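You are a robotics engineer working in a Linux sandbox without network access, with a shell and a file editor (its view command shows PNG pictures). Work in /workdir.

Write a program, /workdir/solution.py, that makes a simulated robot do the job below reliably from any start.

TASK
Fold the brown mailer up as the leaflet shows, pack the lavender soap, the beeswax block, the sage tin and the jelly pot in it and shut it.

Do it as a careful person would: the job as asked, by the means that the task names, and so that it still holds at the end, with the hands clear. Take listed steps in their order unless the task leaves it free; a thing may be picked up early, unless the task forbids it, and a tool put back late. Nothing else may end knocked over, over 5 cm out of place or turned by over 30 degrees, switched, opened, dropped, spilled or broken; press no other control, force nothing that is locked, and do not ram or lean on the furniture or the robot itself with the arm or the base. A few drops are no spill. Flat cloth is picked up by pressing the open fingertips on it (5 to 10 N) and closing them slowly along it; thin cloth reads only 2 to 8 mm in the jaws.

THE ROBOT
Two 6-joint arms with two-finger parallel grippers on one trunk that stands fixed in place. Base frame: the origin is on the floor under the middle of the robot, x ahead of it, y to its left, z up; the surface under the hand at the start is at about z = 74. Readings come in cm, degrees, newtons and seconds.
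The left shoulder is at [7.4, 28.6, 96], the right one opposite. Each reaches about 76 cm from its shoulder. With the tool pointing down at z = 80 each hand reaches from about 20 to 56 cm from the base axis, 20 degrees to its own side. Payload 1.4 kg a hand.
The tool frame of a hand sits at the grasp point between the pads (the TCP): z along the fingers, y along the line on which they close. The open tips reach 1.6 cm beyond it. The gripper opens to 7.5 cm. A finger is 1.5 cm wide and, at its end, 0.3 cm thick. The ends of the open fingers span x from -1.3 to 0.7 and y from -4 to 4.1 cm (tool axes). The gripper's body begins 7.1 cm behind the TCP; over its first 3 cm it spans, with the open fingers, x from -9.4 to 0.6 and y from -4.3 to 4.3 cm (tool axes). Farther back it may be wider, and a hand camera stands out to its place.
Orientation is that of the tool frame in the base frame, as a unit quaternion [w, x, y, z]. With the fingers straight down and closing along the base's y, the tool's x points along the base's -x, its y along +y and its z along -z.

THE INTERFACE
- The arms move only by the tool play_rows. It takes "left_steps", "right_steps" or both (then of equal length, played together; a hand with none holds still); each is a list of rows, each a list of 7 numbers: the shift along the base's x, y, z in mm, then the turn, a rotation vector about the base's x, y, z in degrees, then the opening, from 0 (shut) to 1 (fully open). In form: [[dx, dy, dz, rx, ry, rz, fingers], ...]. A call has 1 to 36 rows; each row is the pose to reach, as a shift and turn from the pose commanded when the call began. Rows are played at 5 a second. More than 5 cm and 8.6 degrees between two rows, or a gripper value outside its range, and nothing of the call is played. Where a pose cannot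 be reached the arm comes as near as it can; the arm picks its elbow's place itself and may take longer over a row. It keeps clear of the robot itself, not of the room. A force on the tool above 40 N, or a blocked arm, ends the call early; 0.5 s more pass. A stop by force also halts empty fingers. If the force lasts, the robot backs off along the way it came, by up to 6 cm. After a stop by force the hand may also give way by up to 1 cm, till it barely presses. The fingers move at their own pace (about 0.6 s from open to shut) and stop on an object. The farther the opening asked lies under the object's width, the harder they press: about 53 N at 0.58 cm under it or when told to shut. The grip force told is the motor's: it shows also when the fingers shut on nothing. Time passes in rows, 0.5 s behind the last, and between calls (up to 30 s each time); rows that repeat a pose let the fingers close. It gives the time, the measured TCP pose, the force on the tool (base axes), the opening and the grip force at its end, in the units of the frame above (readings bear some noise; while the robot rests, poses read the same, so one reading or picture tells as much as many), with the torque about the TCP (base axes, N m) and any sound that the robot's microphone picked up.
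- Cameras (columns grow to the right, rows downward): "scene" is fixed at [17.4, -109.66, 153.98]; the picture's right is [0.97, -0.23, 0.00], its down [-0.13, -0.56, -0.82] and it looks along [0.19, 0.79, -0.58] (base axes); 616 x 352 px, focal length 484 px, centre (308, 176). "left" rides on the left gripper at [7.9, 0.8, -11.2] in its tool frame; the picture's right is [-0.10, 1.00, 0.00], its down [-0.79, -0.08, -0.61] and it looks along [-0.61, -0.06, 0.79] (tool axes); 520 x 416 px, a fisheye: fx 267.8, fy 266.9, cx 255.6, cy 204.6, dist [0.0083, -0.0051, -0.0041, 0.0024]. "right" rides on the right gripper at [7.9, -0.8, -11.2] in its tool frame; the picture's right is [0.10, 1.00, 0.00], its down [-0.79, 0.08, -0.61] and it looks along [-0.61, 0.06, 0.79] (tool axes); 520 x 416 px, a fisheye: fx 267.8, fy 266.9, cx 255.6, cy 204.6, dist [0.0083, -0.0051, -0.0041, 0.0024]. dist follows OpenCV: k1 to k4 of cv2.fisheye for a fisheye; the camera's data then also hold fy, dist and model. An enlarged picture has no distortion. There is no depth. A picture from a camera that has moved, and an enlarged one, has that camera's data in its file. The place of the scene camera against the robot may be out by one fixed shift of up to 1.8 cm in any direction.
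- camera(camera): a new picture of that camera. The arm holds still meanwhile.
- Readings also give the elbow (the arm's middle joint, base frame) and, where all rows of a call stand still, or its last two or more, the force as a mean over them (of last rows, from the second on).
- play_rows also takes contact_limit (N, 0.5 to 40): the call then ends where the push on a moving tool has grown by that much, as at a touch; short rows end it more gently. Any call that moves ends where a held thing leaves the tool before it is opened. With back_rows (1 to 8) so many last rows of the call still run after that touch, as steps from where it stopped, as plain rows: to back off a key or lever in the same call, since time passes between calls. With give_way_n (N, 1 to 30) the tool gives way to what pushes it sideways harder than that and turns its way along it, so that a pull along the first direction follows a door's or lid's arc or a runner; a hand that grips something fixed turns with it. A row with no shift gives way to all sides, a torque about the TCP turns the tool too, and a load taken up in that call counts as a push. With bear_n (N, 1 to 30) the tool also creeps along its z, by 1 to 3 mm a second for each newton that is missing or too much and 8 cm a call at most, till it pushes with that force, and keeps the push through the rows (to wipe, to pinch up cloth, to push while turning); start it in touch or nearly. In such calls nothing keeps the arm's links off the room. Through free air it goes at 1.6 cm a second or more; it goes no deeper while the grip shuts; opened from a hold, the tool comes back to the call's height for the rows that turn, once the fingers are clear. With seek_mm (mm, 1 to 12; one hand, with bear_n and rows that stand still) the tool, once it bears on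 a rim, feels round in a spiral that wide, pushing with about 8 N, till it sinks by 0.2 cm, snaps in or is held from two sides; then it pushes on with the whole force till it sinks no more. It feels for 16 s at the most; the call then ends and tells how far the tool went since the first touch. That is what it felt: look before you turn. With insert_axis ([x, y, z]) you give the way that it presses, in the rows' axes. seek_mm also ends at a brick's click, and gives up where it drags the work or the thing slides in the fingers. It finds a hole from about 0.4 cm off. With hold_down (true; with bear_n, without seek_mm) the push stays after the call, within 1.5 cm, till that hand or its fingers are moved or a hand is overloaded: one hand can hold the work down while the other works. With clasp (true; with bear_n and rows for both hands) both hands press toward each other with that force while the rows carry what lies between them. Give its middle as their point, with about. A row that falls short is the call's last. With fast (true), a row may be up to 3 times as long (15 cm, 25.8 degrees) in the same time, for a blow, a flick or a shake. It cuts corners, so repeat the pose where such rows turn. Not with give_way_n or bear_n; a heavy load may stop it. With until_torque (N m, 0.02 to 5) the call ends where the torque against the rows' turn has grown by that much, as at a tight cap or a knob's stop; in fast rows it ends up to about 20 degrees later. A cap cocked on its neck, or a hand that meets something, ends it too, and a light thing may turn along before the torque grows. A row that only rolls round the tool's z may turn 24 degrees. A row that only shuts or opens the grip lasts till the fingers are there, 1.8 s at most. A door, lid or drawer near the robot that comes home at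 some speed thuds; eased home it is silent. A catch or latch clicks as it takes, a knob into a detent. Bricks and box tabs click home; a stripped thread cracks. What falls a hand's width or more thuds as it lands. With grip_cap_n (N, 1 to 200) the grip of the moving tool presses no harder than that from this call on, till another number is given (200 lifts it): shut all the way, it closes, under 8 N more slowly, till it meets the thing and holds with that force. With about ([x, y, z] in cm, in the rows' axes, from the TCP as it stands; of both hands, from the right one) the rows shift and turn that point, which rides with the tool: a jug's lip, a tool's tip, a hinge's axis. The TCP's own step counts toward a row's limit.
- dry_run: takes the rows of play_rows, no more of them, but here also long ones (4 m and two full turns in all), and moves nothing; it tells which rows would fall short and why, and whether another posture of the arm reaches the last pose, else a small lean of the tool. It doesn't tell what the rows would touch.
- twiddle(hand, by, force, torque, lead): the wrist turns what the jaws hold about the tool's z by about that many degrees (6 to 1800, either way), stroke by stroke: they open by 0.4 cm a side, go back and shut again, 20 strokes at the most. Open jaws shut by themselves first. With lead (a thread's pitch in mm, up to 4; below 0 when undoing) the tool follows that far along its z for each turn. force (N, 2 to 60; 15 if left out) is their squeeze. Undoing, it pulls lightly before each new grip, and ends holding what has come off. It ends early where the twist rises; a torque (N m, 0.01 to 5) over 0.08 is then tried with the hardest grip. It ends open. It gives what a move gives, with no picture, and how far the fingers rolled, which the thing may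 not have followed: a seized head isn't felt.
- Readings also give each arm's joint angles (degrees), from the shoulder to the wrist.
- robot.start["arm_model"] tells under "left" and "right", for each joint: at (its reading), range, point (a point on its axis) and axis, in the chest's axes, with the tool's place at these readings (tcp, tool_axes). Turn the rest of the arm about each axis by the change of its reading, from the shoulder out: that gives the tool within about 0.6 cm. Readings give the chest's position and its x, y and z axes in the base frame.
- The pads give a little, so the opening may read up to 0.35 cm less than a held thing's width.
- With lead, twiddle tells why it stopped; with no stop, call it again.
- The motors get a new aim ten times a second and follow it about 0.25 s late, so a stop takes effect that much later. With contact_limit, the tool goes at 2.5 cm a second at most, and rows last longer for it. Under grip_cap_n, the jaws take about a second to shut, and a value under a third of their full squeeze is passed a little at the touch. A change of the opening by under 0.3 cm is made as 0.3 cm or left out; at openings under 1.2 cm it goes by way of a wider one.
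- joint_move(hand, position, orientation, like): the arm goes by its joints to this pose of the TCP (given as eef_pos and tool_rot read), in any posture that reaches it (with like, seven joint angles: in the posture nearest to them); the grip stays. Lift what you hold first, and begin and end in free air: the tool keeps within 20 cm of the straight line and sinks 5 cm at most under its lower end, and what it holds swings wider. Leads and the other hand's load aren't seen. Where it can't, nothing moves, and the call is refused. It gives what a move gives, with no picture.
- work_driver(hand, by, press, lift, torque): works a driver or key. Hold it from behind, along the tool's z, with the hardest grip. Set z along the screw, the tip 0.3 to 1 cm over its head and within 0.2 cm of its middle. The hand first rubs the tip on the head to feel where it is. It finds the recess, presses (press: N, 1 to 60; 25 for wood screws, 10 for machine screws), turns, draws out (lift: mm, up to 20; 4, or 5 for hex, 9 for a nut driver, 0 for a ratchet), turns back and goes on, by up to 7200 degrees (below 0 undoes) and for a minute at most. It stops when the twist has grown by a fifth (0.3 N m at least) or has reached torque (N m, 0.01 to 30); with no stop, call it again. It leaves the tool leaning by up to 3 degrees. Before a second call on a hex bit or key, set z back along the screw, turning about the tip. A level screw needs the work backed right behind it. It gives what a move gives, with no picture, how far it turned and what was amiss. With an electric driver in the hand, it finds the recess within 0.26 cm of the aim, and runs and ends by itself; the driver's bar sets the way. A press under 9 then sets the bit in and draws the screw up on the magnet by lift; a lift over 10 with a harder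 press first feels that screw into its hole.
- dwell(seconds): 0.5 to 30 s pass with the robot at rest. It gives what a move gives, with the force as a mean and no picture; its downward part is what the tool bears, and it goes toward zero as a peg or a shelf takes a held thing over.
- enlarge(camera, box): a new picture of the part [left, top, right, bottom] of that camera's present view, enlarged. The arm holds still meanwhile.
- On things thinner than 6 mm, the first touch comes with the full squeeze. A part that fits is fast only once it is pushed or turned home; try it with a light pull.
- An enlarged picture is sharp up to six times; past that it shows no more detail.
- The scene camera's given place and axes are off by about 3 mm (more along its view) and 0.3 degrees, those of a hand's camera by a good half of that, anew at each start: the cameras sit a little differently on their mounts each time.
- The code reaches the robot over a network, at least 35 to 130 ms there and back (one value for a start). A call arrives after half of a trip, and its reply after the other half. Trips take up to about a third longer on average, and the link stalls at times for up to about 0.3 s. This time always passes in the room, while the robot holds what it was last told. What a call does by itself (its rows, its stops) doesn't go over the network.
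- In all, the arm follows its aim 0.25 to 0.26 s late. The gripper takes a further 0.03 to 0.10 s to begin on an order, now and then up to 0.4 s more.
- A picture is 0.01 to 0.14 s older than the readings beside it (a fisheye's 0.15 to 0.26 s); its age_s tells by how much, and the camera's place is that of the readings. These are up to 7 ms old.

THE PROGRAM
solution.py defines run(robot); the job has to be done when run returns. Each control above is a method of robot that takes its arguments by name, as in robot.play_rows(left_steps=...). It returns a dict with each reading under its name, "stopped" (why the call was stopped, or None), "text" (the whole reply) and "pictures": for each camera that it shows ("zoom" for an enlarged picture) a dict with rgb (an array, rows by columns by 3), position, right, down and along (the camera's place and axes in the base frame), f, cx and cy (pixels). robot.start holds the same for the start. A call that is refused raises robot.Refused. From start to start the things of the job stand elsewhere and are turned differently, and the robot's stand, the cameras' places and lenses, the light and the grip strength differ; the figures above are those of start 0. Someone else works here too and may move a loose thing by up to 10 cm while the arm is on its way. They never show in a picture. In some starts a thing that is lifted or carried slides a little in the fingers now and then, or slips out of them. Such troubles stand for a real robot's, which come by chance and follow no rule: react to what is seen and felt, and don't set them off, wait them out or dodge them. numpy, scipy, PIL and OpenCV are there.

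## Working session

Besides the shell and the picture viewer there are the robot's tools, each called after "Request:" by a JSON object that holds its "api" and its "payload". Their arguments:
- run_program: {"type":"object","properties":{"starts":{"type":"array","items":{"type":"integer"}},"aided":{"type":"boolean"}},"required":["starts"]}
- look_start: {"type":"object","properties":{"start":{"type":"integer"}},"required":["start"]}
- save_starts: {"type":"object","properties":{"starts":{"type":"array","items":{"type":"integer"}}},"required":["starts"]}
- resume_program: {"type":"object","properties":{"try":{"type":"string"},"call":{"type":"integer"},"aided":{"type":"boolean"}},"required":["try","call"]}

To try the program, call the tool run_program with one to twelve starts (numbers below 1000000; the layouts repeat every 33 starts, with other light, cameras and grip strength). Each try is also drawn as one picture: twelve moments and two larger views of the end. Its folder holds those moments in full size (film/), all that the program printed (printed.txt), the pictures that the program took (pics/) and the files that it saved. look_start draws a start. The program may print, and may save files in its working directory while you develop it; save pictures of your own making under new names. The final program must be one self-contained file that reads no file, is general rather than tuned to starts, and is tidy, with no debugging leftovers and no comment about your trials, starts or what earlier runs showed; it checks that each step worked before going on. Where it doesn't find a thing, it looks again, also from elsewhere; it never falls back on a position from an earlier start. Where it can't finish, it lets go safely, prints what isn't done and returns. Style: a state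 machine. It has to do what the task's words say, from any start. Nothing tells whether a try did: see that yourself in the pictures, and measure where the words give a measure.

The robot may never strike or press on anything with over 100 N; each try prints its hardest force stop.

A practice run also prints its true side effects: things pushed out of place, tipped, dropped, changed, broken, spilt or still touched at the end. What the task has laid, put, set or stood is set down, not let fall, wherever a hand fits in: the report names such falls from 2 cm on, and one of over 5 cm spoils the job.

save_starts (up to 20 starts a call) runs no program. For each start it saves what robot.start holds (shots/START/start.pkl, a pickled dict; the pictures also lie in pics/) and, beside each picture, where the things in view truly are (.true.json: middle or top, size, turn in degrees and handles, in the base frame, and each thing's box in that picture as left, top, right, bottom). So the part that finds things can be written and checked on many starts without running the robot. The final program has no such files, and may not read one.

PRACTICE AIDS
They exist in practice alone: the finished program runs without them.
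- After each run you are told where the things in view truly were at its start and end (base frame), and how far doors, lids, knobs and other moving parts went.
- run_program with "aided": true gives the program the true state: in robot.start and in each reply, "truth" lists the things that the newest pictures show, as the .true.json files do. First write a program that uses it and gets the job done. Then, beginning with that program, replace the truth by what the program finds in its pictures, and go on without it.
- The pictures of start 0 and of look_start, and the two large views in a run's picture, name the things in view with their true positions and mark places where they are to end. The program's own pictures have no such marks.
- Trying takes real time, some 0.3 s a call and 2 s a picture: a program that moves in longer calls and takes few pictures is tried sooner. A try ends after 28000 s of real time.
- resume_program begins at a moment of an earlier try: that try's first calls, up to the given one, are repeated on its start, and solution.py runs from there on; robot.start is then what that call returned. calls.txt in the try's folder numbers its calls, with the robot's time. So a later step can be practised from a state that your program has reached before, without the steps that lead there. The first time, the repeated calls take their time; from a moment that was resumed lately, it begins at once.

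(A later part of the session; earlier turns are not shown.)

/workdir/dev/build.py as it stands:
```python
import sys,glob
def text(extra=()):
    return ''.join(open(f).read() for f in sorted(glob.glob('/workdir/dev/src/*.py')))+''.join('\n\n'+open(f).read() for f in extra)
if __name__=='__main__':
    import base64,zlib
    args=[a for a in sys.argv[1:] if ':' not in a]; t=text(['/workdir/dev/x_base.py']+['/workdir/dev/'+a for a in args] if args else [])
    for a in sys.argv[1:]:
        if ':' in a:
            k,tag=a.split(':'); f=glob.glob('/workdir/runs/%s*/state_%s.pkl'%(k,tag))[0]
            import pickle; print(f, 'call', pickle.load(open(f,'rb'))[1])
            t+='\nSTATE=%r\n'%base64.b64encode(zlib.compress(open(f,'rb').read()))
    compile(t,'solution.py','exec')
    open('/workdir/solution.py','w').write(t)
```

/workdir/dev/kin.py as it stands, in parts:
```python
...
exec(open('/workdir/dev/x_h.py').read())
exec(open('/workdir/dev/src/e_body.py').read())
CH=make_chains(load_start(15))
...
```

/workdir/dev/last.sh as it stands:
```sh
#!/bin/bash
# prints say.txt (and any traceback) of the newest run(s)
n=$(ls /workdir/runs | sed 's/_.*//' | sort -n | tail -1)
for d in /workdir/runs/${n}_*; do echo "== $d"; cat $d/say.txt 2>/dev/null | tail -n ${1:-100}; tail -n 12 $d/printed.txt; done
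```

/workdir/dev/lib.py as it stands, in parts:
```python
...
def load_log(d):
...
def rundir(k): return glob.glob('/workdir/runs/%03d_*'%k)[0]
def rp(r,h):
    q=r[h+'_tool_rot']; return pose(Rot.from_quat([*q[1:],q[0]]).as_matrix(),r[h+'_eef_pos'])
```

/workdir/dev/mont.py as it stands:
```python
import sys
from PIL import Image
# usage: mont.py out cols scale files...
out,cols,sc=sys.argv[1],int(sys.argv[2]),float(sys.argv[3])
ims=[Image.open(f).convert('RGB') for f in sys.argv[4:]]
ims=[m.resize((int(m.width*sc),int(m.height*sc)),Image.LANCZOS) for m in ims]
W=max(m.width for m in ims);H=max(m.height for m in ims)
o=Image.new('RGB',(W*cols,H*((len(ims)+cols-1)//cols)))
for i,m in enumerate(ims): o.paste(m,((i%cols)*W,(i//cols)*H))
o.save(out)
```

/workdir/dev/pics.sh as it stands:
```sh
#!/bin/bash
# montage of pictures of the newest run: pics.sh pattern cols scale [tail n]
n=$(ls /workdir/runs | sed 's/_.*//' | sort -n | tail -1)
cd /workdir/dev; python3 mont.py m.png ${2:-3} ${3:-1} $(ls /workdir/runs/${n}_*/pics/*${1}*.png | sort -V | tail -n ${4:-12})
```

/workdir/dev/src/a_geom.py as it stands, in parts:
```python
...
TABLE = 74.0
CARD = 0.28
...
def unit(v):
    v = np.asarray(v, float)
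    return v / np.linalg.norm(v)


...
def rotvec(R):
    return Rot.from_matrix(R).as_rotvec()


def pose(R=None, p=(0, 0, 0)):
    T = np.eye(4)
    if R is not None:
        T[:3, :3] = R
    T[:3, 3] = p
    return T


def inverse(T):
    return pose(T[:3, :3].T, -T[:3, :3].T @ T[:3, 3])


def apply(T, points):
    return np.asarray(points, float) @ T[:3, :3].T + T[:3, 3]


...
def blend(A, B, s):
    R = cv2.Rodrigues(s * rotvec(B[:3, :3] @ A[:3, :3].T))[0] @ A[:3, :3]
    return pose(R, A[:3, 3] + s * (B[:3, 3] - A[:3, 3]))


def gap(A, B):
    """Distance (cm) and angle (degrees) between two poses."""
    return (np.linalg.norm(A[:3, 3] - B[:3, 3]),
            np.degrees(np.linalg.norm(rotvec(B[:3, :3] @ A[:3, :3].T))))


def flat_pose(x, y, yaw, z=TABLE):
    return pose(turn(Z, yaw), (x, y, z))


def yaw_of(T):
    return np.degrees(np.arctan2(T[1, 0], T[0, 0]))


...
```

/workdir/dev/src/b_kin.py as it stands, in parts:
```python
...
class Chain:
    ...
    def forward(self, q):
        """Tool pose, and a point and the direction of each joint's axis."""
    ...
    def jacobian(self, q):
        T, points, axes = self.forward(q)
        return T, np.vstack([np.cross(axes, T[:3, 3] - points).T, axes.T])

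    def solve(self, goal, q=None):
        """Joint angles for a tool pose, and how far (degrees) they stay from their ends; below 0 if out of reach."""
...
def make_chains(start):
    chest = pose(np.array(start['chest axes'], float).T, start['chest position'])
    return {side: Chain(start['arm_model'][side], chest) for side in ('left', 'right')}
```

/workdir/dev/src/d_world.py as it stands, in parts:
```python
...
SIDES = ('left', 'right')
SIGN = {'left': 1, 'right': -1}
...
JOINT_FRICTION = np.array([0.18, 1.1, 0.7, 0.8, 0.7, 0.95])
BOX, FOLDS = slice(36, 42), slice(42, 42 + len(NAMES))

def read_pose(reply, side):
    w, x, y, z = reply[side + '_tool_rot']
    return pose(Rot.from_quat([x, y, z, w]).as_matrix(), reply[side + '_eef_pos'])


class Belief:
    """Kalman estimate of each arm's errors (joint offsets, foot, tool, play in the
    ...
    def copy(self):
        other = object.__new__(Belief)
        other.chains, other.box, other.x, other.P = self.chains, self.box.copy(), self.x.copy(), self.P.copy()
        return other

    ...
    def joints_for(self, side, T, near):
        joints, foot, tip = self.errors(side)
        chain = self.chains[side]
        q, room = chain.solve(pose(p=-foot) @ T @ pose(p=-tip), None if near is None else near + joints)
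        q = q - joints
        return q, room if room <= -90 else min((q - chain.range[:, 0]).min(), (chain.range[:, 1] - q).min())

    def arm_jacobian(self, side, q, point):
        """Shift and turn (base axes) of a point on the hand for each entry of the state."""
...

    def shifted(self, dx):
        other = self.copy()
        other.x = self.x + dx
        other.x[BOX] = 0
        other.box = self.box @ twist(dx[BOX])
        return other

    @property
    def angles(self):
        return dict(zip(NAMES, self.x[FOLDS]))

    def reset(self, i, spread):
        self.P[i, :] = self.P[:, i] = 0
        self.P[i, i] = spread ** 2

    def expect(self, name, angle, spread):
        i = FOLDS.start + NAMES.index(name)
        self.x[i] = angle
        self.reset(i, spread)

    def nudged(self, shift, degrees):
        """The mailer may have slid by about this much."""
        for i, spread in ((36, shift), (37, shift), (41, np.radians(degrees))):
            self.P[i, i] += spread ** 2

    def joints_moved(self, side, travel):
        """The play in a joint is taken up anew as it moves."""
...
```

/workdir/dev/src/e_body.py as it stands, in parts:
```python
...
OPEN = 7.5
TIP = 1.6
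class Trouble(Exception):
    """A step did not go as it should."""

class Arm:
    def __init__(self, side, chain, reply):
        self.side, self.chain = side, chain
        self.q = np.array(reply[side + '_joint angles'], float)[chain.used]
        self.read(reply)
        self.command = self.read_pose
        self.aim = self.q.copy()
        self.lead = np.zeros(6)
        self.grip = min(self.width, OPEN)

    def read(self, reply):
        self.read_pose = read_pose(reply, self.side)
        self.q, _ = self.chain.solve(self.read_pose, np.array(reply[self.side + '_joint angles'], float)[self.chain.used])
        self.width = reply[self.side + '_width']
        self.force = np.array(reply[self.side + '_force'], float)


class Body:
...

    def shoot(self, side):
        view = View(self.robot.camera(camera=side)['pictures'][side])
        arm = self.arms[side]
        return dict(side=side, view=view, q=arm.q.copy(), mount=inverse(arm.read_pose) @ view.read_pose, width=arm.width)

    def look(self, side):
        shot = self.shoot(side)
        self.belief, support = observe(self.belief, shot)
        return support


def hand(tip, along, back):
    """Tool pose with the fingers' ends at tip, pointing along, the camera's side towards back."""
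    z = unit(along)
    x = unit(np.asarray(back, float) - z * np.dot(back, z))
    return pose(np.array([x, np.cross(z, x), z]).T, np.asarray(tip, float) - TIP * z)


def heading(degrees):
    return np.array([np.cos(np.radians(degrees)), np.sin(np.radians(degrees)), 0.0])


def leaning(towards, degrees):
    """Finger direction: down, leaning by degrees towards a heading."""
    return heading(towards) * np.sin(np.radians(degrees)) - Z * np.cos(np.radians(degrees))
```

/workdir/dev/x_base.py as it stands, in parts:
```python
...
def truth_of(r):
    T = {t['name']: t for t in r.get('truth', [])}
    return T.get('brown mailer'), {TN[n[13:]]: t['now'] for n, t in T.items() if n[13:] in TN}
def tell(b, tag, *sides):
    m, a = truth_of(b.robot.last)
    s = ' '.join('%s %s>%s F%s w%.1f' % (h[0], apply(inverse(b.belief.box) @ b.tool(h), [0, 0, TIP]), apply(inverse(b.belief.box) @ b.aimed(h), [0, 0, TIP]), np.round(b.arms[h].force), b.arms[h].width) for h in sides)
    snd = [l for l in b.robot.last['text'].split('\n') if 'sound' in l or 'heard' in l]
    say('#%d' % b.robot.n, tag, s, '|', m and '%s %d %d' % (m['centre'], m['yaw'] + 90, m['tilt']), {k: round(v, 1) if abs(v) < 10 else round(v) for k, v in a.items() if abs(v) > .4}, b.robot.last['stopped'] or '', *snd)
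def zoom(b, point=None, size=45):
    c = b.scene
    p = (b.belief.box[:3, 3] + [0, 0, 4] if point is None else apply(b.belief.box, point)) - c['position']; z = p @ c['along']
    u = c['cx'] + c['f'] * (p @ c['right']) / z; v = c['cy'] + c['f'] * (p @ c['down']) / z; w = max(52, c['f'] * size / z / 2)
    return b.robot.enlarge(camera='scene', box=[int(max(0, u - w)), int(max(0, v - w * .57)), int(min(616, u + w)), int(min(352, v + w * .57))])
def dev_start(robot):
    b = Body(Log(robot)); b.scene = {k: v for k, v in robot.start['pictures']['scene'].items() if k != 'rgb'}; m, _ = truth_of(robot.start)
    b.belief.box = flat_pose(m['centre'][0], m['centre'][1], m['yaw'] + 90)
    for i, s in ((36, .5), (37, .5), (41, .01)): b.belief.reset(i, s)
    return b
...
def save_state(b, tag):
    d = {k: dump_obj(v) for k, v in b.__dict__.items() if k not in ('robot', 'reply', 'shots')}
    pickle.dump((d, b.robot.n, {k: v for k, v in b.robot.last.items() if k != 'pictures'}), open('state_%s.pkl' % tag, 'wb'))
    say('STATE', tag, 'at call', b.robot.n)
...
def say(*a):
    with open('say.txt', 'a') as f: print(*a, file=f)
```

View /workdir/dev/m.png

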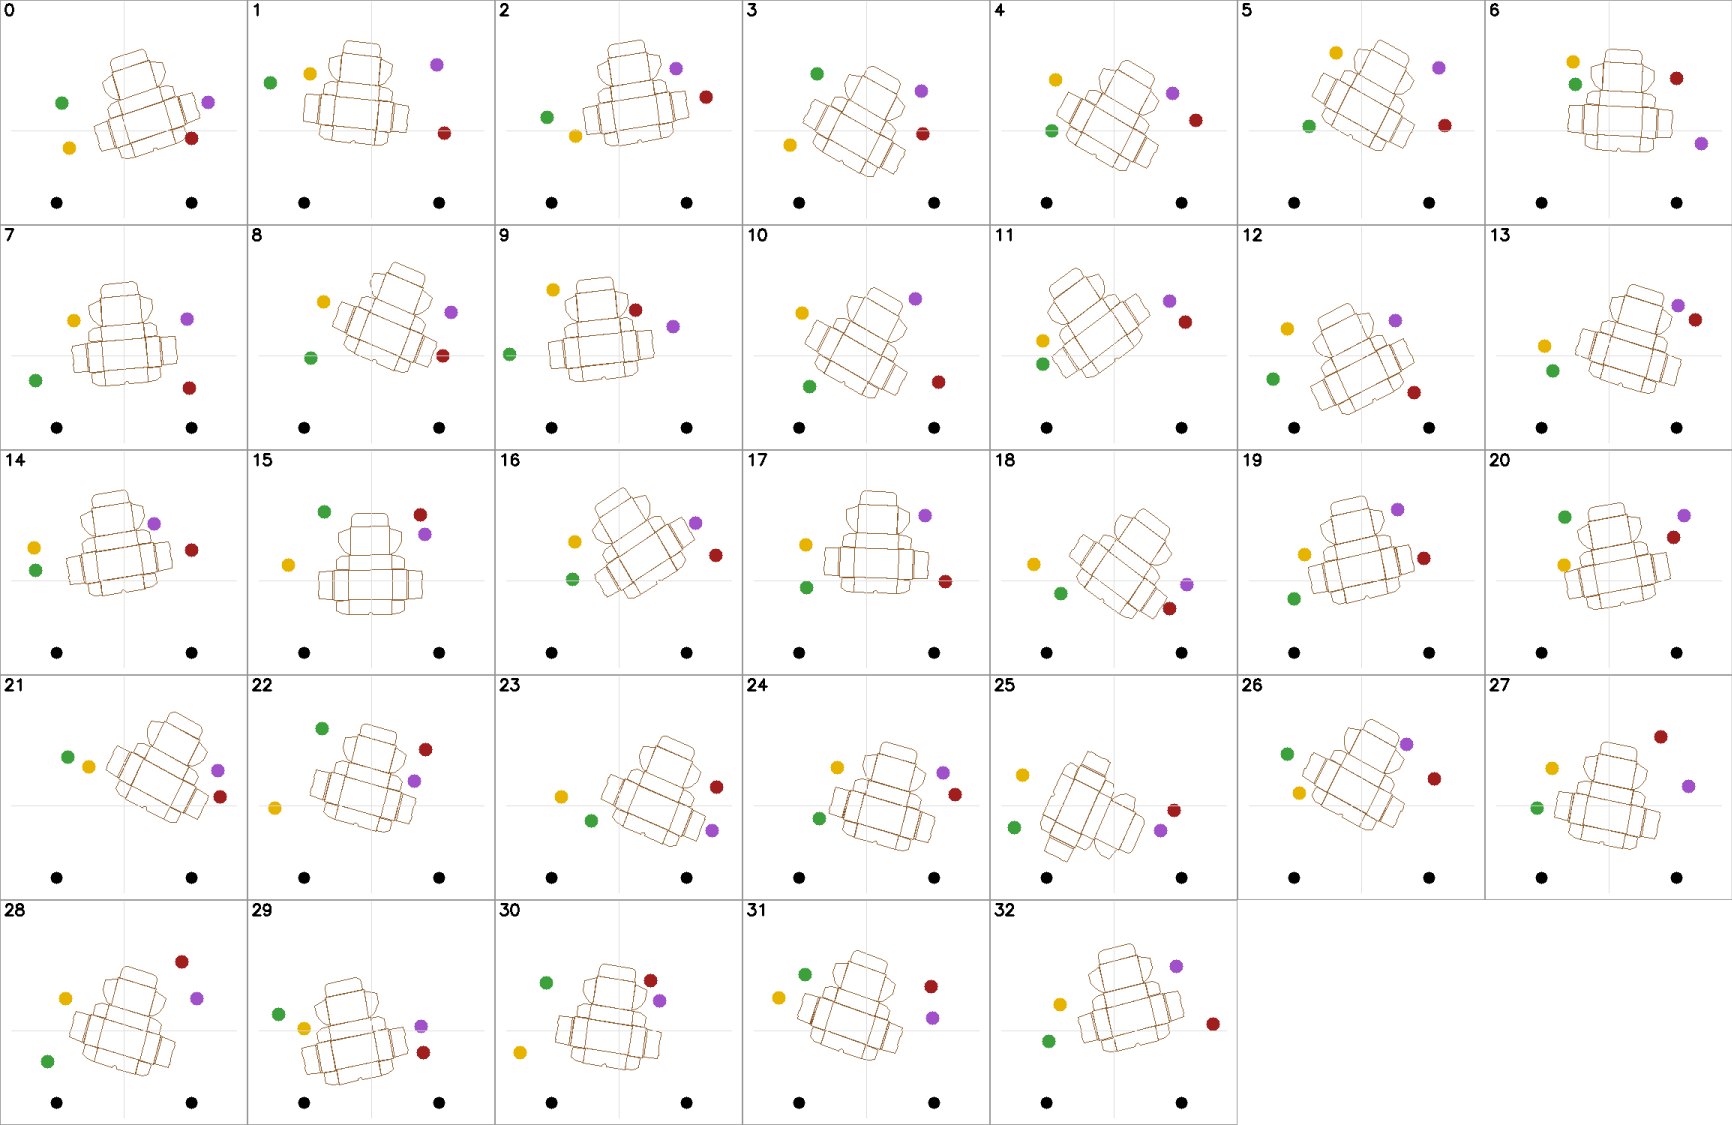

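```bash
cd /workdir/dev; cat > t9.py <<'E'
from lib import *
rows=[]
for k in (15,17,19,21,22):
    d=rundir(k); L=load_log(d); st=L[0]['r']
    if 'arm_model' not in st or L[0]['n']!=0: continue
    try: ch=make_chains(st)
    except Exception as e: continue
    cmd={h:rp(st,h) for h in SIDES}
    if st.get('time',0)>1: continue
    for e in L[1:]:
        if e['name']!='play_rows': continue
        r=e['r']
        for h in SIDES:
            s=e['kw'].get(h+'_steps')
            if s:
                x=np.array(s[-1]); cmd[h]=pose(Rot.from_rotvec(np.radians(x[3:6])).as_matrix()@cmd[h][:3,:3],cmd[h][:3,3]+x[:3]/10)
                if r['stopped'] or 'out of reach' in r['text']: cmd[h]=rp(r,h); continue
                q,_=ch[h].solve(rp(r,h),np.array(r[h+'_joint angles'])[ch[h].used]); qc,_=ch[h].solve(cmd[h],q)
                T,J=ch[h].jacobian(q); tau=J[:3].T@np.array(r[h+'_force'])/100+J[3:].T@np.array(r[h+'_ft_torque'])
                rows.append(np.r_[k,np.radians(qc-q),tau])
R=np.array(rows); print(len(R))
for j in range(6):
    x,y=R[:,1+j],R[:,7+j]; A=np.c_[x,np.ones(len(x))]; c=np.linalg.lstsq(A,y,rcond=None)[0]
    print(j,c,'res',np.std(y-A@c),'range deg',np.degrees(x.min()),np.degrees(x.max()))
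E
python3 t9.py
```

```text
135
0 [-46.88  -0.21] res 0.41446225814557197 range deg -0.9213243906885307 1.9000241021701554
1 [-33.64  -0.27] res 0.9833110358537097 range deg -2.504336518123999 6.867383880753195
2 [-38.99  -0.2 ] res 0.4901764595921928 range deg -1.679908403806131 1.486017422299419
3 [-3.51  0.03] res 0.4999453898509197 range deg -7.63727290892807 4.111244133009215
4 [-8.56  0.03] res 0.1920010762611096 range deg -6.485393836307594 6.4910659612126125
5 [-4.95 -0.03] res 0.08648790286206773 range deg -4.010778480603889 2.105913463503356
```

```bash
cd /workdir/dev; cat >> t9.py <<'E'
im=np.full((600,1200,3),255,np.uint8)
for j in range(6):
    x,y=np.degrees(R[:,1+j]),R[:,7+j]; ox,oy=200+400*(j%3),150+300*(j//3); sx=180/abs(x).max(); sy=130/abs(y).max()
    cv2.line(im,(ox-190,oy),(ox+190,oy),(0,0,0));cv2.line(im,(ox,oy-140),(ox,oy+140),(0,0,0)); cv2.putText(im,'j%d %.1fdeg %.2fNm'%(j+1,abs(x).max(),abs(y).max()),(ox-190,oy-125),0,.5,(0,0,0))
    for a,b,k in zip(x,y,R[:,0]): cv2.circle(im,(int(ox+a*sx),int(oy+b*sy)),2,{15:(255,0,0),17:(0,160,0),19:(0,0,255),21:(0,0,0),22:(255,0,255)}[int(k)],-1)
cv2.imwrite('m.png',im)
E
python3 t9.py >/dev/null
```

```text
(no output)
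```

View /workdir/dev/m.png

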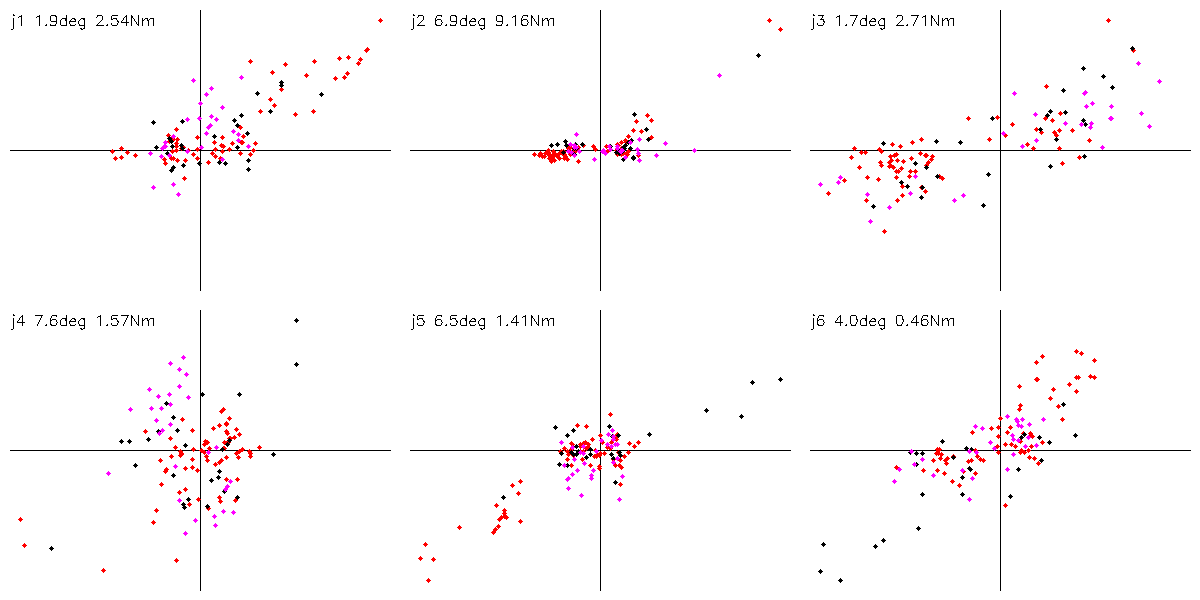

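```bash
cd /workdir/dev
python3 - <<'E'
import re
s=open('/workdir/dev/src/e_body.py').read()
a=s.index('class Arm:'); b=s.index('    def shoot(self, side):')
new='''class Way:
    """A pose for a tool to pass, with its opening (None: as before) and the force (N) that its tip is to exert."""

    def __init__(self, T, grip=None, push=(0, 0, 0)):
        self.T, self.grip, self.push = T, grip, np.array(push, float)

    def carried(self, frame):
        return Way(frame @ self.T, self.grip, frame[:3, :3] @ self.push)


def ways(path):
    return [w if isinstance(w, Way) else Way(w) for w in (path if isinstance(path, list) else [path])]


class Arm:
    def __init__(self, side, chain, reply):
        self.side, self.chain = side, chain
        self.read(reply)
        self.rest()
        self.grip = min(self.width, OPEN)

    def read(self, reply):
        self.read_pose = read_pose(reply, self.side)
        self.q, _ = self.chain.solve(self.read_pose, np.array(reply[self.side + '_joint angles'], float)[self.chain.used])
        self.width = reply[self.side + '_width']
        self.force = np.array(reply[self.side + '_force'], float)

    def rest(self):
        self.command, self.aim, self.lead, self.push = self.read_pose, self.q.copy(), np.zeros(6), np.zeros(3)

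    def commanded(self, aim, lead, push):
        """The pose to ask for, so that the soft joints stand at aim while the tip pushes."""
        T, points, axes = self.chain.forward(aim)
        torque = np.cross(axes, apply(T, TIP * Z) - points) @ push / 100
        q = aim + lead + np.degrees(torque / JOINT_STIFFNESS)
        return self.chain.forward(np.clip(q, self.chain.range[:, 0] + 2.5, self.chain.range[:, 1] - 2.5))[0]


class Body:
    """The two arms, moved by where their tools truly are."""

    def __init__(self, robot):
        self.robot = robot
        chains = make_chains(robot.start)
        self.arms = {side: Arm(side, chains[side], robot.start) for side in SIDES}
        self.belief = Belief(chains)

    def tool(self, side):
        return self.belief.tool(side, self.arms[side].q)

    def aimed(self, side):
        return self.belief.tool(side, self.arms[side].aim)

    def take(self, reply):
        for side, arm in self.arms.items():
            before = arm.q
            arm.read(reply)
            self.belief.joints_moved(side, arm.q - before)
        self.reply = reply

    def play(self, plans, **options):
        """Plays rows of (joint aim, lead against friction, push, opening) for one or both arms."""
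        for first in range(0, len(next(iter(plans.values()))), 36):
            steps, ends = {}, {}
            for side, plan in plans.items():
                arm, rows = self.arms[side], []
                for aim, lead, push, grip in plan[first:first + 36]:
                    T = arm.commanded(aim, lead, push)
                    rows.append([*(10 * (T[:3, 3] - arm.command[:3, 3])).tolist(),
                                 *np.degrees(rotvec(T[:3, :3] @ arm.command[:3, :3].T)).tolist(), float(np.clip(grip / OPEN, 0, 1))])
                steps[side + '_steps'], ends[side] = rows, (T, aim, lead, push, grip)
            reply = self.robot.play_rows(**steps, **options)
            self.take(reply)
            cut_short = reply['stopped'] or 'out of reach' in reply['text']
            for side in plans:
                arm = self.arms[side]
                arm.command, arm.aim, arm.lead, arm.push, arm.grip = ends[side]
                if cut_short:
                    arm.rest()
            if cut_short:
                return False
        return True

    def move(self, paths, speed=2.5, hold=0, **options):
        """Takes the tools along their ways (base frame), the two in step; speed is in cm a row."""
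        paths = {side: [Way(self.aimed(side), self.arms[side].grip, self.arms[side].push)] + ways(path) for side, path in paths.items()}
        legs = max(len(path) for path in paths.values()) - 1
        counts = np.ones(legs, int)
        for path in paths.values():
            path += [path[-1]] * (legs + 1 - len(path))
            for i, (a, b) in enumerate(zip(path, path[1:])):
                distance, angle = gap(a.T, b.T)
                strain = np.linalg.norm(b.push - a.push)
                counts[i] = max(counts[i], 1 + int(max(distance / speed, angle / min(6.0, 4 * speed)) + strain / 3))
        plans = {side: [] for side in paths}
        for side, path in paths.items():
            arm = self.arms[side]
            q, lead, grip = arm.aim, arm.lead, arm.grip
            for a, b, count in zip(path, path[1:], counts):
                before, grip = grip, grip if b.grip is None else b.grip
                for s in np.arange(1, count + 1) / count:
                    aim, room = self.belief.joints_for(side, blend(a.T, b.T, s), q)
                    if room < 1.0:
                        raise Trouble(f'the {side} hand cannot reach {np.round(b.T[:3, 3], 1)}')
                    lead = np.clip(lead + np.clip(3 * (aim - q), -0.6, 0.6), -0.85 * JOINT_FRICTION, 0.85 * JOINT_FRICTION)
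                    q = aim
                    plans[side].append((q, lead, a.push + s * (b.push - a.push), before + s * (grip - before)))
            plans[side] += [plans[side][-1]] * hold
        return self.play(plans, **options)

    def settle(self, sides, within=0.12, tries=3):
        """Works off what joint friction has left between aim and reading; in free air only."""
        for _ in range(tries):
            plans = {}
            for side in sides:
                arm = self.arms[side]
                distance, angle = gap(self.tool(side), self.aimed(side))
                if distance > within or angle > 10 * within:
                    miss = arm.aim - arm.q
                    pull = arm.lead + miss
                    back = (miss * pull < 0.25 * JOINT_FRICTION * np.abs(miss)) & (np.abs(miss) > 0.15)
                    lead = np.where(back, np.sign(miss) * 0.7 * JOINT_FRICTION, arm.lead + 0.9 * miss)
                    plans[side] = [(arm.aim, np.clip(lead, -2.5 * JOINT_FRICTION, 2.5 * JOINT_FRICTION), arm.push, arm.grip)]
            if not plans:
                return
            self.play(plans)

    def felt(self, side, height):
        """The lowest corner of the fingertips rests on something of this height."""
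        arm = self.arms[side]
        corners = apply(self.tool(side), [(x, y * (arm.width / 2 + t), TIP) for x in (-0.6, 0.6) for y in (-1, 1) for t in (0, 0.3)])
        lowest = corners[corners[:, 2].argmin()]
        miss = height - lowest[2]
        if abs(miss) < 1.0:
            self.belief = self.belief.measured(self.belief.arm_jacobian(side, arm.q, lowest)[2], miss, 0.05)
        return miss

'''
s=s[:a]+new+s[b:]
open('/workdir/dev/src/e_body.py','w').write(s)
s=open('/workdir/dev/src/d_world.py').read()
s=s.replace("BOX, FOLDS =","JOINT_STIFFNESS = np.array([80.0, 80, 80, 10, 10, 10])\nBOX, FOLDS =")
s=s.replace('''    @property
    def angles''','''    def measured(self, row, miss, spread):
        gain = self.P @ row / (row @ self.P @ row + spread ** 2)
        other = self.shifted(gain * miss)
        other.P = self.P - np.outer(gain, row @ self.P)
        return other

    @property
    def angles''')
open('/workdir/dev/src/d_world.py','w').write(s)
E
cat > x_h.py <<'E'
def pad(tip, along, back, push, width):
    "the trailing finger's inner pad ends at tip"
    T = hand(tip, along, back)
    return T @ pose(p=[0, np.sign(T[:3, 1] @ push) * width / 2, 0])
def dirn(u, v):
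    "finger direction leaning by u degrees toward +u and v toward +v"
    return unit([np.tan(np.radians(u)), np.tan(np.radians(v)), -1])
def go(b, paths, **kw):
    return b.move({h: [w.carried(b.belief.box) for w in ways(p)] for h, p in paths.items()}, **kw)
def sync(b, spread=3):
    m, a = truth_of(b.robot.last)
    for k, v in a.items(): b.belief.expect(k, v, spread if abs(v) > 1 else .2)
def up(T, z): return pose(p=z * Z) @ T
def here(b, side): return inverse(b.belief.box) @ b.tool(side)
def press(b, side, T, force=18, height=CARD):
    go(b, {side: Way(up(T, -.3), None, -4 * Z)}, speed=.7); m = b.felt(side, TABLE + height)
    go(b, {side: Way(here(b, side), None, -force * Z)}); say('press miss %.2f' % m)
def let_go(b, side, z=3):
    T = here(b, side); go(b, {side: [T, up(T, z)]}, speed=1.2)
E
cat > x_e10.py <<'E'
def run(robot):
    b = dev_start(robot)
    go(b, {'left': hand([-2, 12, 16], dirn(5, -10), heading(160)), 'right': hand([-2, -12, 16], dirn(5, 10), heading(200))})
    b.look('left'); b.look('right')
    D = {h: hand([0, 7 * SIGN[h], CARD + .1], dirn(5, -12 * SIGN[h]), heading(150 * SIGN[h])) for h in SIDES}
    go(b, {h: Way(up(D[h], 2), 0) for h in SIDES}); b.settle(SIDES); b.look('left'); b.look('right')
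    go(b, {h: Way(up(D[h], -.3), 0, -4 * Z) for h in SIDES}, speed=.7); say([b.felt(h, TABLE + CARD) for h in SIDES]); tell(b, 'down', *SIDES)
    D = {h: here(b, h) for h in SIDES}; goal = flat_pose(40, 1, 0)
    b.move({h: Way(goal @ D[h], 0, -5 * Z) for h in SIDES}, speed=.7); tell(b, 'dragged', *SIDES)
    b.move({h: [b.tool(h), up(b.tool(h), 4)] for h in SIDES}, speed=1); b.belief.box = goal; b.belief.nudged(1.5, 4); b.look('left'); b.look('right'); tell(b, 'off', *SIDES); say(b.belief.box[:3, 3], yaw_of(b.belief.box))
    save_state(b, 'a')
    H = hand([14, -2, CARD + .25], dirn(25, 25), heading(-135))
    p = heading(-59); e = np.array([16.5, 13.27, 0])
    L = lambda tip: pad(tip, unit(leaning(-59, 12) + .25 * heading(31)), heading(-149), p, 4)
    go(b, {'left': Way(L(e - 1.2 * p + 2 * Z), 4), 'right': up(H, 3)}); b.settle(SIDES); b.look('right')
    press(b, 'right', H); tell(b, 'hold', 'right'); b.belief.nudged(.3, 1); b.look('left')
    go(b, {'left': Way(L(e - p - .2 * Z), 4, -3 * Z)}, speed=.5); say(b.felt('left', TABLE)); tell(b, 'down', 'left')
    go(b, {'left': [Way(L(e - p + .15 * Z), 4, -1.5 * Z), Way(L(e + .15 * Z), 4, 2 * p - 1.5 * Z), Way(L(e + .15 * Z), 4, 6 * p - Z)]}, speed=.4); tell(b, 'at edge', 'left')
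    def arc(psi, f):
        a = np.radians(psi); tip = np.array([e[0], 8.72 + 4.55 * np.cos(a), .15 + 4.55 * np.sin(a)])
        return Way(L(tip), 4, f * (p * np.cos(a) - Z * np.sin(a)) + .8 * Z)
    go(b, {'left': [arc(0, 6), arc(15, 6), arc(30, 6), arc(42, 5)]}, speed=.4); tell(b, 'lifted', 'left'); zoom(b)
    go(b, {'left': [Way(L([e[0], 10.5, 3.1]), 4, p)]}, speed=.4); tell(b, 'on', 'left'); zoom(b)
    save_state(b, 'b')
E
python3 build.py x_h.py x_e10.py
```

```text
(no output)
```

Request:
{"api": "run_program", "payload": {"starts": [17], "aided": true}}

```text
start 17: the program crashed; ended at 29 s after 24 calls; force stops 0; side effects: gift box back is still touched; picture: runs/023_start17/film.png
truly, at the start (base frame, cm): brown mailer middle [43.4, -4.5, 74.1], turned -92.0 degrees; lavender soap middle [63.2, -26.3, 75.2], turned 121.0 degrees; brown mailer inside top [43.8, -4.5, 74.3], turned -92.0 degrees; beeswax block middle [51.2, 26.7, 75.0], turned 124.0 degrees; sage tin middle [33.2, 26.6, 75.2], turned -26.0 degrees; jelly pot middle [35.7, -35.0, 75.9], turned 10.0 degrees; brown mailer right front ear middle [33.8, -16.4, 74.1], turned to -0.0 degrees (shut 90.0, open 0.0); brown mailer right outer wall middle [42.9, -17.5, 74.1], turned to 0.0 degrees (shut 90.0, open 0.0); brown mailer right wall top middle [42.8, -21.0, 74.1], turned to 0.0 degrees (shut 90.0, open 0.0); brown mailer right inner wall middle [42.7, -24.4, 74.1], turned to 0.0 degrees (shut 90.0, open 0.0); brown mailer left front ear middle [34.7, 8.0, 74.1], turned to -0.0 degrees (shut 90.0, open 0.0); brown mailer front wall middle [34.1, -4.2, 74.1], turned to 0.0 degrees (shut 90.0, open 0.0); brown mailer left wall top middle [44.0, 12.0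, 74.1], turned to 0.0 degrees (shut 90.0, open 0.0); brown mailer left outer wall middle [43.9, 8.5, 74.1], turned to 0.0 degrees (shut 90.0, open 0.0); brown mailer right back ear middle [52.1, -17.1, 74.1], turned to 0.0 degrees (shut 90.0, open 0.0); brown mailer left inner wall middle [44.1, 15.4, 74.1], turned to 0.0 degrees (shut 90.0, open 0.0)
truly, at the end (base frame, cm): brown mailer middle [41.5, -1.4, 74.2], turned -92.0 degrees; lavender soap middle [63.2, -26.3, 75.2], turned 121.0 degrees; brown mailer inside top [41.9, -1.4, 74.3], turned -92.0 degrees; beeswax block middle [51.2, 26.7, 75.0], turned 124.0 degrees; sage tin middle [33.2, 26.6, 75.2], turned -26.0 degrees; jelly pot middle [35.7, -35.0, 75.9], turned 10.0 degrees; brown mailer left lid wing middle [60.5, 8.9, 74.1], turned to -0.0 degrees (shut 90.0, open 0.0); brown mailer back wall middle [50.9, -1.8, 74.1], turned to -0.0 degrees (shut 90.0, open 0.0); brown mailer lid middle [60.0, -2.1, 74.1], turned to 0.0 degrees (shut 90.0, open 0.0); brown mailer right back ear middle [50.2, -14.0, 74.2], turned to 0.0 degrees (shut 90.0, open 0.0); brown mailer left back ear middle [51.2, 10.5, 74.2], turned to 0.0 degrees (shut 90.0, open 0.0); brown mailer right lid wing middle [59.7, -13.1, 74.2], turned to 0.1 degrees (shut 90.0, open 0.0); brown mailer tuck flap middle [68.7, -2.4, 74.2], turned to 0.0 degrees (shut 90.0, open 0.0); brown mailer right outer wall middle [41.0, -14.4, 74.2], turned to 0.0 degrees (shut 90.0, open 0.0); brown mailer left outer wall middle [42.0, 11.6, 74.2], turned to 0.0 degrees (shut 90.0, open 0.0); brown mailer left wall top middle [42.2, 15.1, 74.2], turned to -0.0 degrees (shut 90.0, open 0.0)
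truly, parts that move: brown mailer right front ear turns from 90 (shut) to 0 (open) degrees: -0 at the start, -0 to -0 on the way, 0 at the end; brown mailer right outer wall turns from 90 (shut) to 0 (open) degrees: 0 at the start, 0 to 0 on the way, 0 at the end; brown mailer right wall top turns from 90 (shut) to 0 (open) degrees: 0 at the start, 0 to 0 on the way, 0 at the end; brown mailer right inner wall turns from 90 (shut) to 0 (open) degrees: 0 at the start, 0 to 0 on the way, -0 at the end; brown mailer left front ear turns from 90 (shut) to 0 (open) degrees: -0 at the start, -0 to -0 on the way, 0 at the end; brown mailer front wall turns from 90 (shut) to 0 (open) degrees: 0 at the start, 0 to 0 on the way, 0 at the end; brown mailer left wall top turns from 90 (shut) to 0 (open) degrees: 0 at the start, 0 to 0 on the way, -0 at the end; brown mailer left outer wall turns from 90 (shut) to 0 (open) degrees: 0 at the start, 0 to 0 on the way, 0 at the end
Traceback (most recent call last):
  File "solution.py", line 822, in run
    go(b, {'left': [arc(0, 6), arc(15, 6), arc(30, 6), arc(42, 5)]}, speed=.4); tell(b, 'lifted', 'left'); zoom(b)
    ~~^^^^^^^^^^^^^^^^^^^^^^^^^^^^^^^^^^^^^^^^^^^^^^^^^^^^^^^^^^^^^^^^^^^^^^^^
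  File "solution.py", line 788, in go
    return b.move({h: [w.carried(b.belief.box) for w in ways(p)] for h, p in paths.items()}, **kw)
           ~~~~~~^^^^^^^^^^^^^^^^^^^^^^^^^^^^^^^^^^^^^^^^^^^^^^^^^^^^^^^^^^^^^^^^^^^^^^^^^^^^^^^^^
  File "solution.py", line 661, in move
    raise Trouble(f'the {side} hand cannot reach {np.round(b.T[:3, 3], 1)}')
<run_path>.Trouble: the left hand cannot reach [59.   9.  79.1]
```

```bash
cd /workdir/dev; ./last.sh
```

```text
== /workdir/runs/023_start17
[np.float64(-0.17692252568681965), np.float64(0.31212799533899727)]
#10 down l [-0.3  7.5  0.4]>[-0.1  7.1 -0.1] F[-4.  2.  7.] w0.0 r [-0.2 -7.5  0.4]>[ 0.2 -6.9  0.4] F[0. 0. 6.] w0.0 | [43.4, -4.5, 74.1] -2 0 {} 
#11 dragged l [-2.9 11.6  0.5]>[-4.3 12.6  0.5] F[ 4. -3.  4.] w0.0 r [-2.5 -3.8  0.5]>[-3.7 -2.3  0.4] F[ 2. -2.  4.] w0.0 | [41.6, -1.5, 74.2] -2 0 {} 
#14 off l [-1.   8.4  3.9]>[-0.9  8.5  4.5] F[ 0. -1. -2.] w0.0 r [-0.9 -7.2  3.5]>[-0.7 -6.9  4. ] F[-0. -0. -2.] w0.0 | [41.5, -1.4, 74.1] -2 0 {} 
[41.7 -1.2 74. ] -2.415268778469605
STATE a at call 14
press miss 0.29
#21 hold r [12.4 -2.5  0.2]>[12.9 -2.5  0.6] F[ 2.  2. 16.] w0.0 | [41.5, -1.4, 74.2] -2 0 {} 
-0.05693180223629213
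#23 down l [16.3 12.1  0.6]>[17.  12.5  0.2] F[ 3. -2.  6.] w4.0 | [41.5, -1.4, 74.2] -2 0 {} 
#24 at edge l [18.9  9.   1.5]>[17.6 11.6  0.7] F[2. 1. 3.] w4.0 | [41.5, -1.4, 74.2] -2 0 {} 
  File "<frozen runpy>", line 88, in _run_code
  File "solution.py", line 822, in run
    go(b, {'left': [arc(0, 6), arc(15, 6), arc(30, 6), arc(42, 5)]}, speed=.4); tell(b, 'lifted', 'left'); zoom(b)
    ~~^^^^^^^^^^^^^^^^^^^^^^^^^^^^^^^^^^^^^^^^^^^^^^^^^^^^^^^^^^^^^^^^^^^^^^^^
  File "solution.py", line 788, in go
    return b.move({h: [w.carried(b.belief.box) for w in ways(p)] for h, p in paths.items()}, **kw)
           ~~~~~~^^^^^^^^^^^^^^^^^^^^^^^^^^^^^^^^^^^^^^^^^^^^^^^^^^^^^^^^^^^^^^^^^^^^^^^^^^^^^^^^^
  File "solution.py", line 661, in move
    raise Trouble(f'the {side} hand cannot reach {np.round(b.T[:3, 3], 1)}')
<run_path>.Trouble: the left hand cannot reach [59.   9.  79.1]
```

```bash
cd /workdir/dev; cat > x_e10.py <<'E'
def plate(phi, r, v, off=.4):
    a = np.radians(phi)
    return np.array([6.15 + r * np.cos(a) + off * np.sin(a), v, .14 + r * np.sin(a) - off * np.cos(a)])
def run(robot):
    b = dev_start(robot); w, o, s = 'right', 'left', -1
    go(b, {'left': hand([-2, 12, 16], dirn(5, -10), heading(160)), 'right': hand([-2, -12, 16], dirn(5, 10), heading(200))})
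    b.look('left'); b.look('right')
    H = hand([0, -2 * s, CARD + .25], dirn(15, 20 * s), heading(-130 * s))
    p = heading(-59 * s); e = np.array([16.5, 13.27 * s, 0])
    L = lambda tip: pad(tip, unit(leaning(-59 * s, 12) + .45 * heading(31 * s)), heading(-149 * s), p, 4)
    go(b, {w: Way(L(e - 1.2 * p + 2 * Z), 4), o: Way(up(H, 3), 0)}); b.settle(SIDES); b.look(o)
    press(b, o, H, 24); tell(b, 'hold', o); b.belief.nudged(.3, 1); b.look(w)
    go(b, {w: Way(L(e - p), 4, -4 * Z)}, speed=.5); say(b.felt(w, TABLE)); tell(b, 'down', w)
    save_state(b, 'a')
    go(b, {w: [Way(L(e - p + .25 * Z), 4, -7 * Z), Way(L(e + .25 * Z), 4, 6.5 * p - 7 * Z)] + [Way(L(e + .25 * Z), 4, 6.5 * p - f * Z) for f in (6, 5, 4, 3, 2)]}, speed=.4); tell(b, 'at edge', w)
    def arc(psi, f):
        a = np.radians(psi); tip = np.array([e[0], s * (8.72 + 4.55 * np.cos(a)), .25 + 4.55 * np.sin(a)])
        return Way(L(tip), 4, f * (p * np.cos(a) - Z * np.sin(a)) + .8 * Z)
    for path in ([arc(0, 6.5), arc(15, 6.5)], [arc(30, 6)], [arc(42, 5)], [Way(L([e[0], s * 10.5, 3.3]), 4, p)]):
        go(b, {w: path}, speed=.4); zoom(b); tell(b, 'lifted', w)
    save_state(b, 'b')
E
python3 build.py x_h.py x_e10.py
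```

```text
(no output)
```

Request:
{"api": "run_program", "payload": {"starts": [17], "aided": true}}

```text
start 17: the program ran to its end; ended at 24 s after 21 calls; force stops 0; side effects: gift box is still touched; picture: runs/024_start17/film.png
truly, at the start (base frame, cm): brown mailer middle [43.4, -4.5, 74.1], turned -92.0 degrees; lavender soap middle [63.2, -26.3, 75.2], turned 121.0 degrees; brown mailer inside top [43.8, -4.5, 74.3], turned -92.0 degrees; beeswax block middle [51.2, 26.7, 75.0], turned 124.0 degrees; sage tin middle [33.2, 26.6, 75.2], turned -26.0 degrees; jelly pot middle [35.7, -35.0, 75.9], turned 10.0 degrees; brown mailer right front ear middle [33.8, -16.4, 74.1], turned to -0.0 degrees (shut 90.0, open 0.0); brown mailer right outer wall middle [42.9, -17.5, 74.1], turned to 0.0 degrees (shut 90.0, open 0.0); brown mailer right wall top middle [42.8, -21.0, 74.1], turned to 0.0 degrees (shut 90.0, open 0.0); brown mailer right inner wall middle [42.7, -24.4, 74.1], turned to 0.0 degrees (shut 90.0, open 0.0); brown mailer left front ear middle [34.7, 8.0, 74.1], turned to -0.0 degrees (shut 90.0, open 0.0); brown mailer front wall middle [34.1, -4.2, 74.1], turned to 0.0 degrees (shut 90.0, open 0.0); brown mailer left wall top middle [44.0, 12.0, 74.1], turned to 0.0 degrees (shut 90.0, open 0.0); brown mailer left outer wall middle [43.9, 8.5, 74.1], turned to 0.0 degrees (shut 90.0, open 0.0); brown mailer right back ear middle [52.1, -17.1, 74.1], turned to 0.0 degrees (shut 90.0, open 0.0); brown mailer left inner wall middle [44.1, 15.4, 74.1], turned to 0.0 degrees (shut 90.0, open 0.0)
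truly, at the end (base frame, cm): brown mailer middle [43.6, -4.3, 74.1], turned -90.0 degrees; lavender soap middle [63.2, -26.3, 75.2], turned 121.0 degrees; brown mailer inside top [44.0, -4.3, 74.3], turned -90.0 degrees; beeswax block middle [51.2, 26.7, 75.0], turned 124.0 degrees; sage tin middle [33.2, 26.6, 75.2], turned -26.0 degrees; jelly pot middle [35.7, -35.0, 75.9], turned 10.0 degrees; brown mailer right lid wing middle [62.2, -15.3, 74.2], turned to -0.0 degrees (shut 90.0, open 0.0); brown mailer right back ear middle [52.8, -16.5, 74.2], turned to 0.0 degrees (shut 90.0, open 0.0); brown mailer front wall middle [34.3, -4.3, 74.2], turned to 0.0 degrees (shut 90.0, open 0.0); brown mailer left outer wall middle [43.6, 8.7, 74.2], turned to 0.0 degrees (shut 90.0, open 0.0); brown mailer back wall middle [52.9, -4.3, 74.1], turned to -0.0 degrees (shut 90.0, open 0.0); brown mailer lid middle [62.1, -4.3, 74.2], turned to 0.0 degrees (shut 90.0, open 0.0); brown mailer left front ear middle [34.4, 7.9, 74.2], turned to 0.0 degrees (shut 90.0, open 0.0); brown mailer left back ear middle [52.8, 8.0, 74.2], turned to 0.0 degrees (shut 90.0, open 0.0); brown mailer left wall top middle [43.6, 12.2, 74.2], turned to -0.0 degrees (shut 90.0, open 0.0); brown mailer tuck flap middle [70.8, -4.2, 74.2], turned to -0.0 degrees (shut 90.0, open 0.0)
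truly, parts that move: brown mailer right front ear turns from 90 (shut) to 0 (open) degrees: -0 at the start, -0 to -0 on the way, -0 at the end; brown mailer right outer wall turns from 90 (shut) to 0 (open) degrees: 0 at the start, 0 to 0 on the way, 0 at the end; brown mailer right wall top turns from 90 (shut) to 0 (open) degrees: 0 at the start, 0 to 0 on the way, 0 at the end; brown mailer right inner wall turns from 90 (shut) to 0 (open) degrees: 0 at the start, 0 to 0 on the way, 0 at the end; brown mailer left front ear turns from 90 (shut) to 0 (open) degrees: -0 at the start, -0 to -0 on the way, 0 at the end; brown mailer front wall turns from 90 (shut) to 0 (open) degrees: 0 at the start, 0 to 0 on the way, 0 at the end; brown mailer left wall top turns from 90 (shut) to 0 (open) degrees: 0 at the start, 0 to 0 on the way, -0 at the end; brown mailer left outer wall turns from 90 (shut) to 0 (open) degrees: 0 at the start, 0 to 0 on the way, 0 at the end
```

```bash
cd /workdir/dev; ./last.sh; ./pics.sh zoom 2 1 4
```

```text
== /workdir/runs/024_start17
press miss -0.10
#10 hold l [-0.9  3.3  0.1]>[-0.5  2.7  0.5] F[ 0. -2. 22.] w0.0 | [43.4, -4.5, 74.1] -2 0 {} 
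0.21088755574049856
#12 down r [ 15.9 -12.7   0.6]>[ 17.1 -12.4   0.6] F[-4. -2.  7.] w4.0 | [43.4, -4.5, 74.1] -2 0 {} 
STATE a at call 12
#13 at edge r [ 17.3 -10.1   0.9]>[ 17.5 -11.6   0.6] F[-5. -3.  2.] w4.0 | [43.5, -4.4, 74.1] -1 0 {} 
#15 lifted r [18.6 -8.8  2.1]>[ 17.5 -11.4   1.8] F[ 1. -0. -2.] w3.9 | [43.6, -4.3, 74.1] 0 0 {} 
#17 lifted r [18.4 -8.2  2.4]>[ 17.5 -11.    2.9] F[ 0. -1. -1.] w3.9 | [43.6, -4.3, 74.1] 0 0 {} 
#19 lifted r [17.5 -8.6  2.4]>[ 17.5 -10.4   3.7] F[-1.  0. -2.] w3.9 | [43.6, -4.3, 74.1] 0 0 {} 
#21 lifted r [17.9 -8.3  3.5]>[17.5 -8.8  3.7] F[-3. -2.  0.] w3.9 | [43.6, -4.3, 74.1] 0 0 {} 
STATE b at call 21
```

View /workdir/dev/m.png

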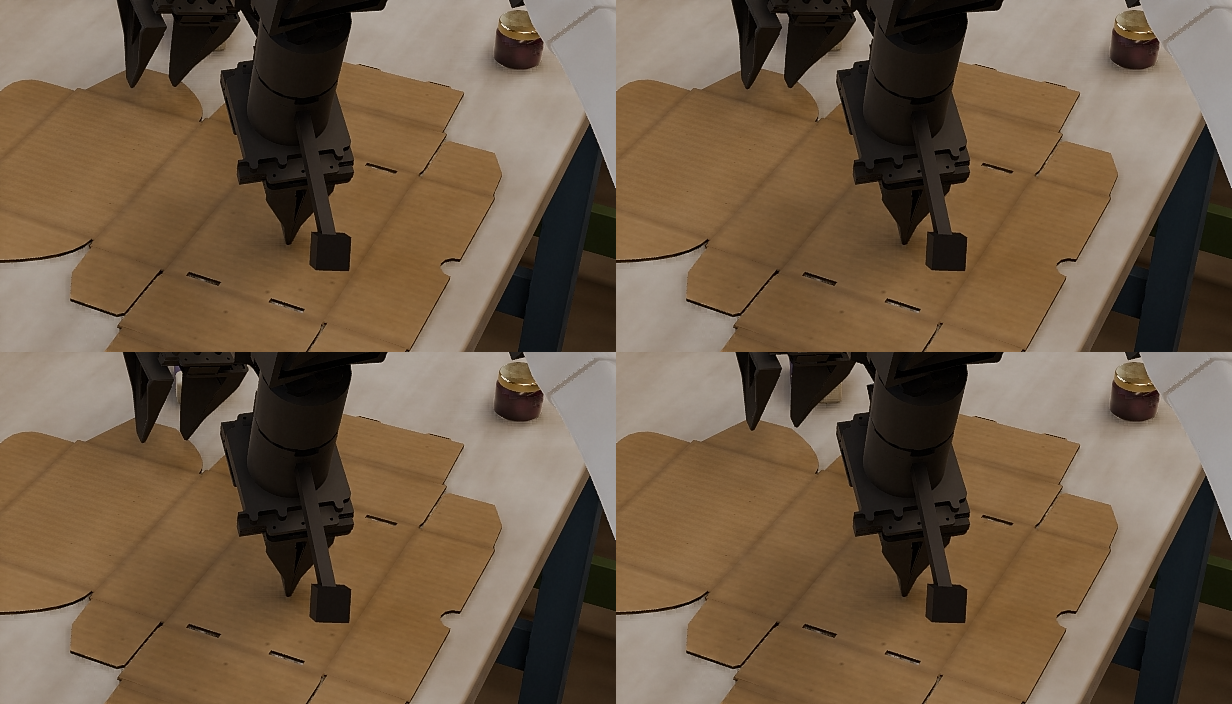

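```bash
cd /workdir/dev; cat > x_e11.py <<'E'
def run(robot):
    b = dev_start(robot); w, o, s = 'left', 'right', 1
    go(b, {'left': hand([-2, 12, 16], dirn(5, -10), heading(160)), 'right': hand([-2, -12, 16], dirn(5, 10), heading(200))})
    b.look('left'); b.look('right')
    H = hand([1, -2 * s, CARD + .25], dirn(15, 20 * s), heading(-130 * s))
    go(b, {o: Way(up(H, 3), 0)}); b.settle([o]); b.look(o)
    press(b, o, H, 26); tell(b, 'hold', o)
    p = heading(-59 * s); e = np.array([16.5, 13.27 * s, 0])
    for fw, bl, F in ((10, 0, 6), (10, 0, 4), (3, 0, 5), (18, 0, 5), (10, 10, 5), (10, 20, 5), (10, -10, 5), (3, 15, 5), (-5, 0, 5), (10, 0, 5)):
        L = lambda tip: pad(tip, unit(-Z + np.tan(np.radians(fw)) * p + np.tan(np.radians(bl)) * heading(31 * s)), heading(-149 * s), p, 3)
        z0 = .6 * abs(np.sin(np.radians(bl))) + .3 * max(0, np.sin(np.radians(fw)))
        go(b, {w: Way(L(e - 1 * p + 1.5 * Z), 3)}); b.settle([w]); b.belief.nudged(.3, 1); b.look(w)
        go(b, {w: [L(e - p + (z0 - .5) * Z)]}, speed=.5); go(b, {w: Way(L(e - p + z0 * Z), 3, -6 * Z)}); m = b.felt(w, TABLE); tell(b, 'TRIAL %d %d %d miss %.2f' % (fw, bl, F, m), w)
        go(b, {w: [Way(L(e + z0 * Z), 3, F * p - 7 * Z)] + [Way(L(e + z0 * Z), 3, F * p - f * Z) for f in (6, 5, 4, 3, 2)]}, speed=.4); tell(b, 'at edge', w)
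        def arc(psi, f):
            a = np.radians(psi); tip = np.array([e[0], s * (8.72 + 4.55 * np.cos(a)), z0 + 4.55 * np.sin(a)])
            return Way(L(tip), 3, f * (p * np.cos(a) - Z * np.sin(a)) + .8 * Z)
        go(b, {w: [arc(0, F), arc(12, F)]}, speed=.4); tell(b, 'lifted', w)
        T = here(b, w); go(b, {w: [T, pose(p=-2.5 * p + .5 * Z) @ T]}, speed=1)
E
python3 build.py x_h.py x_e11.py
```

```text
(no output)
```

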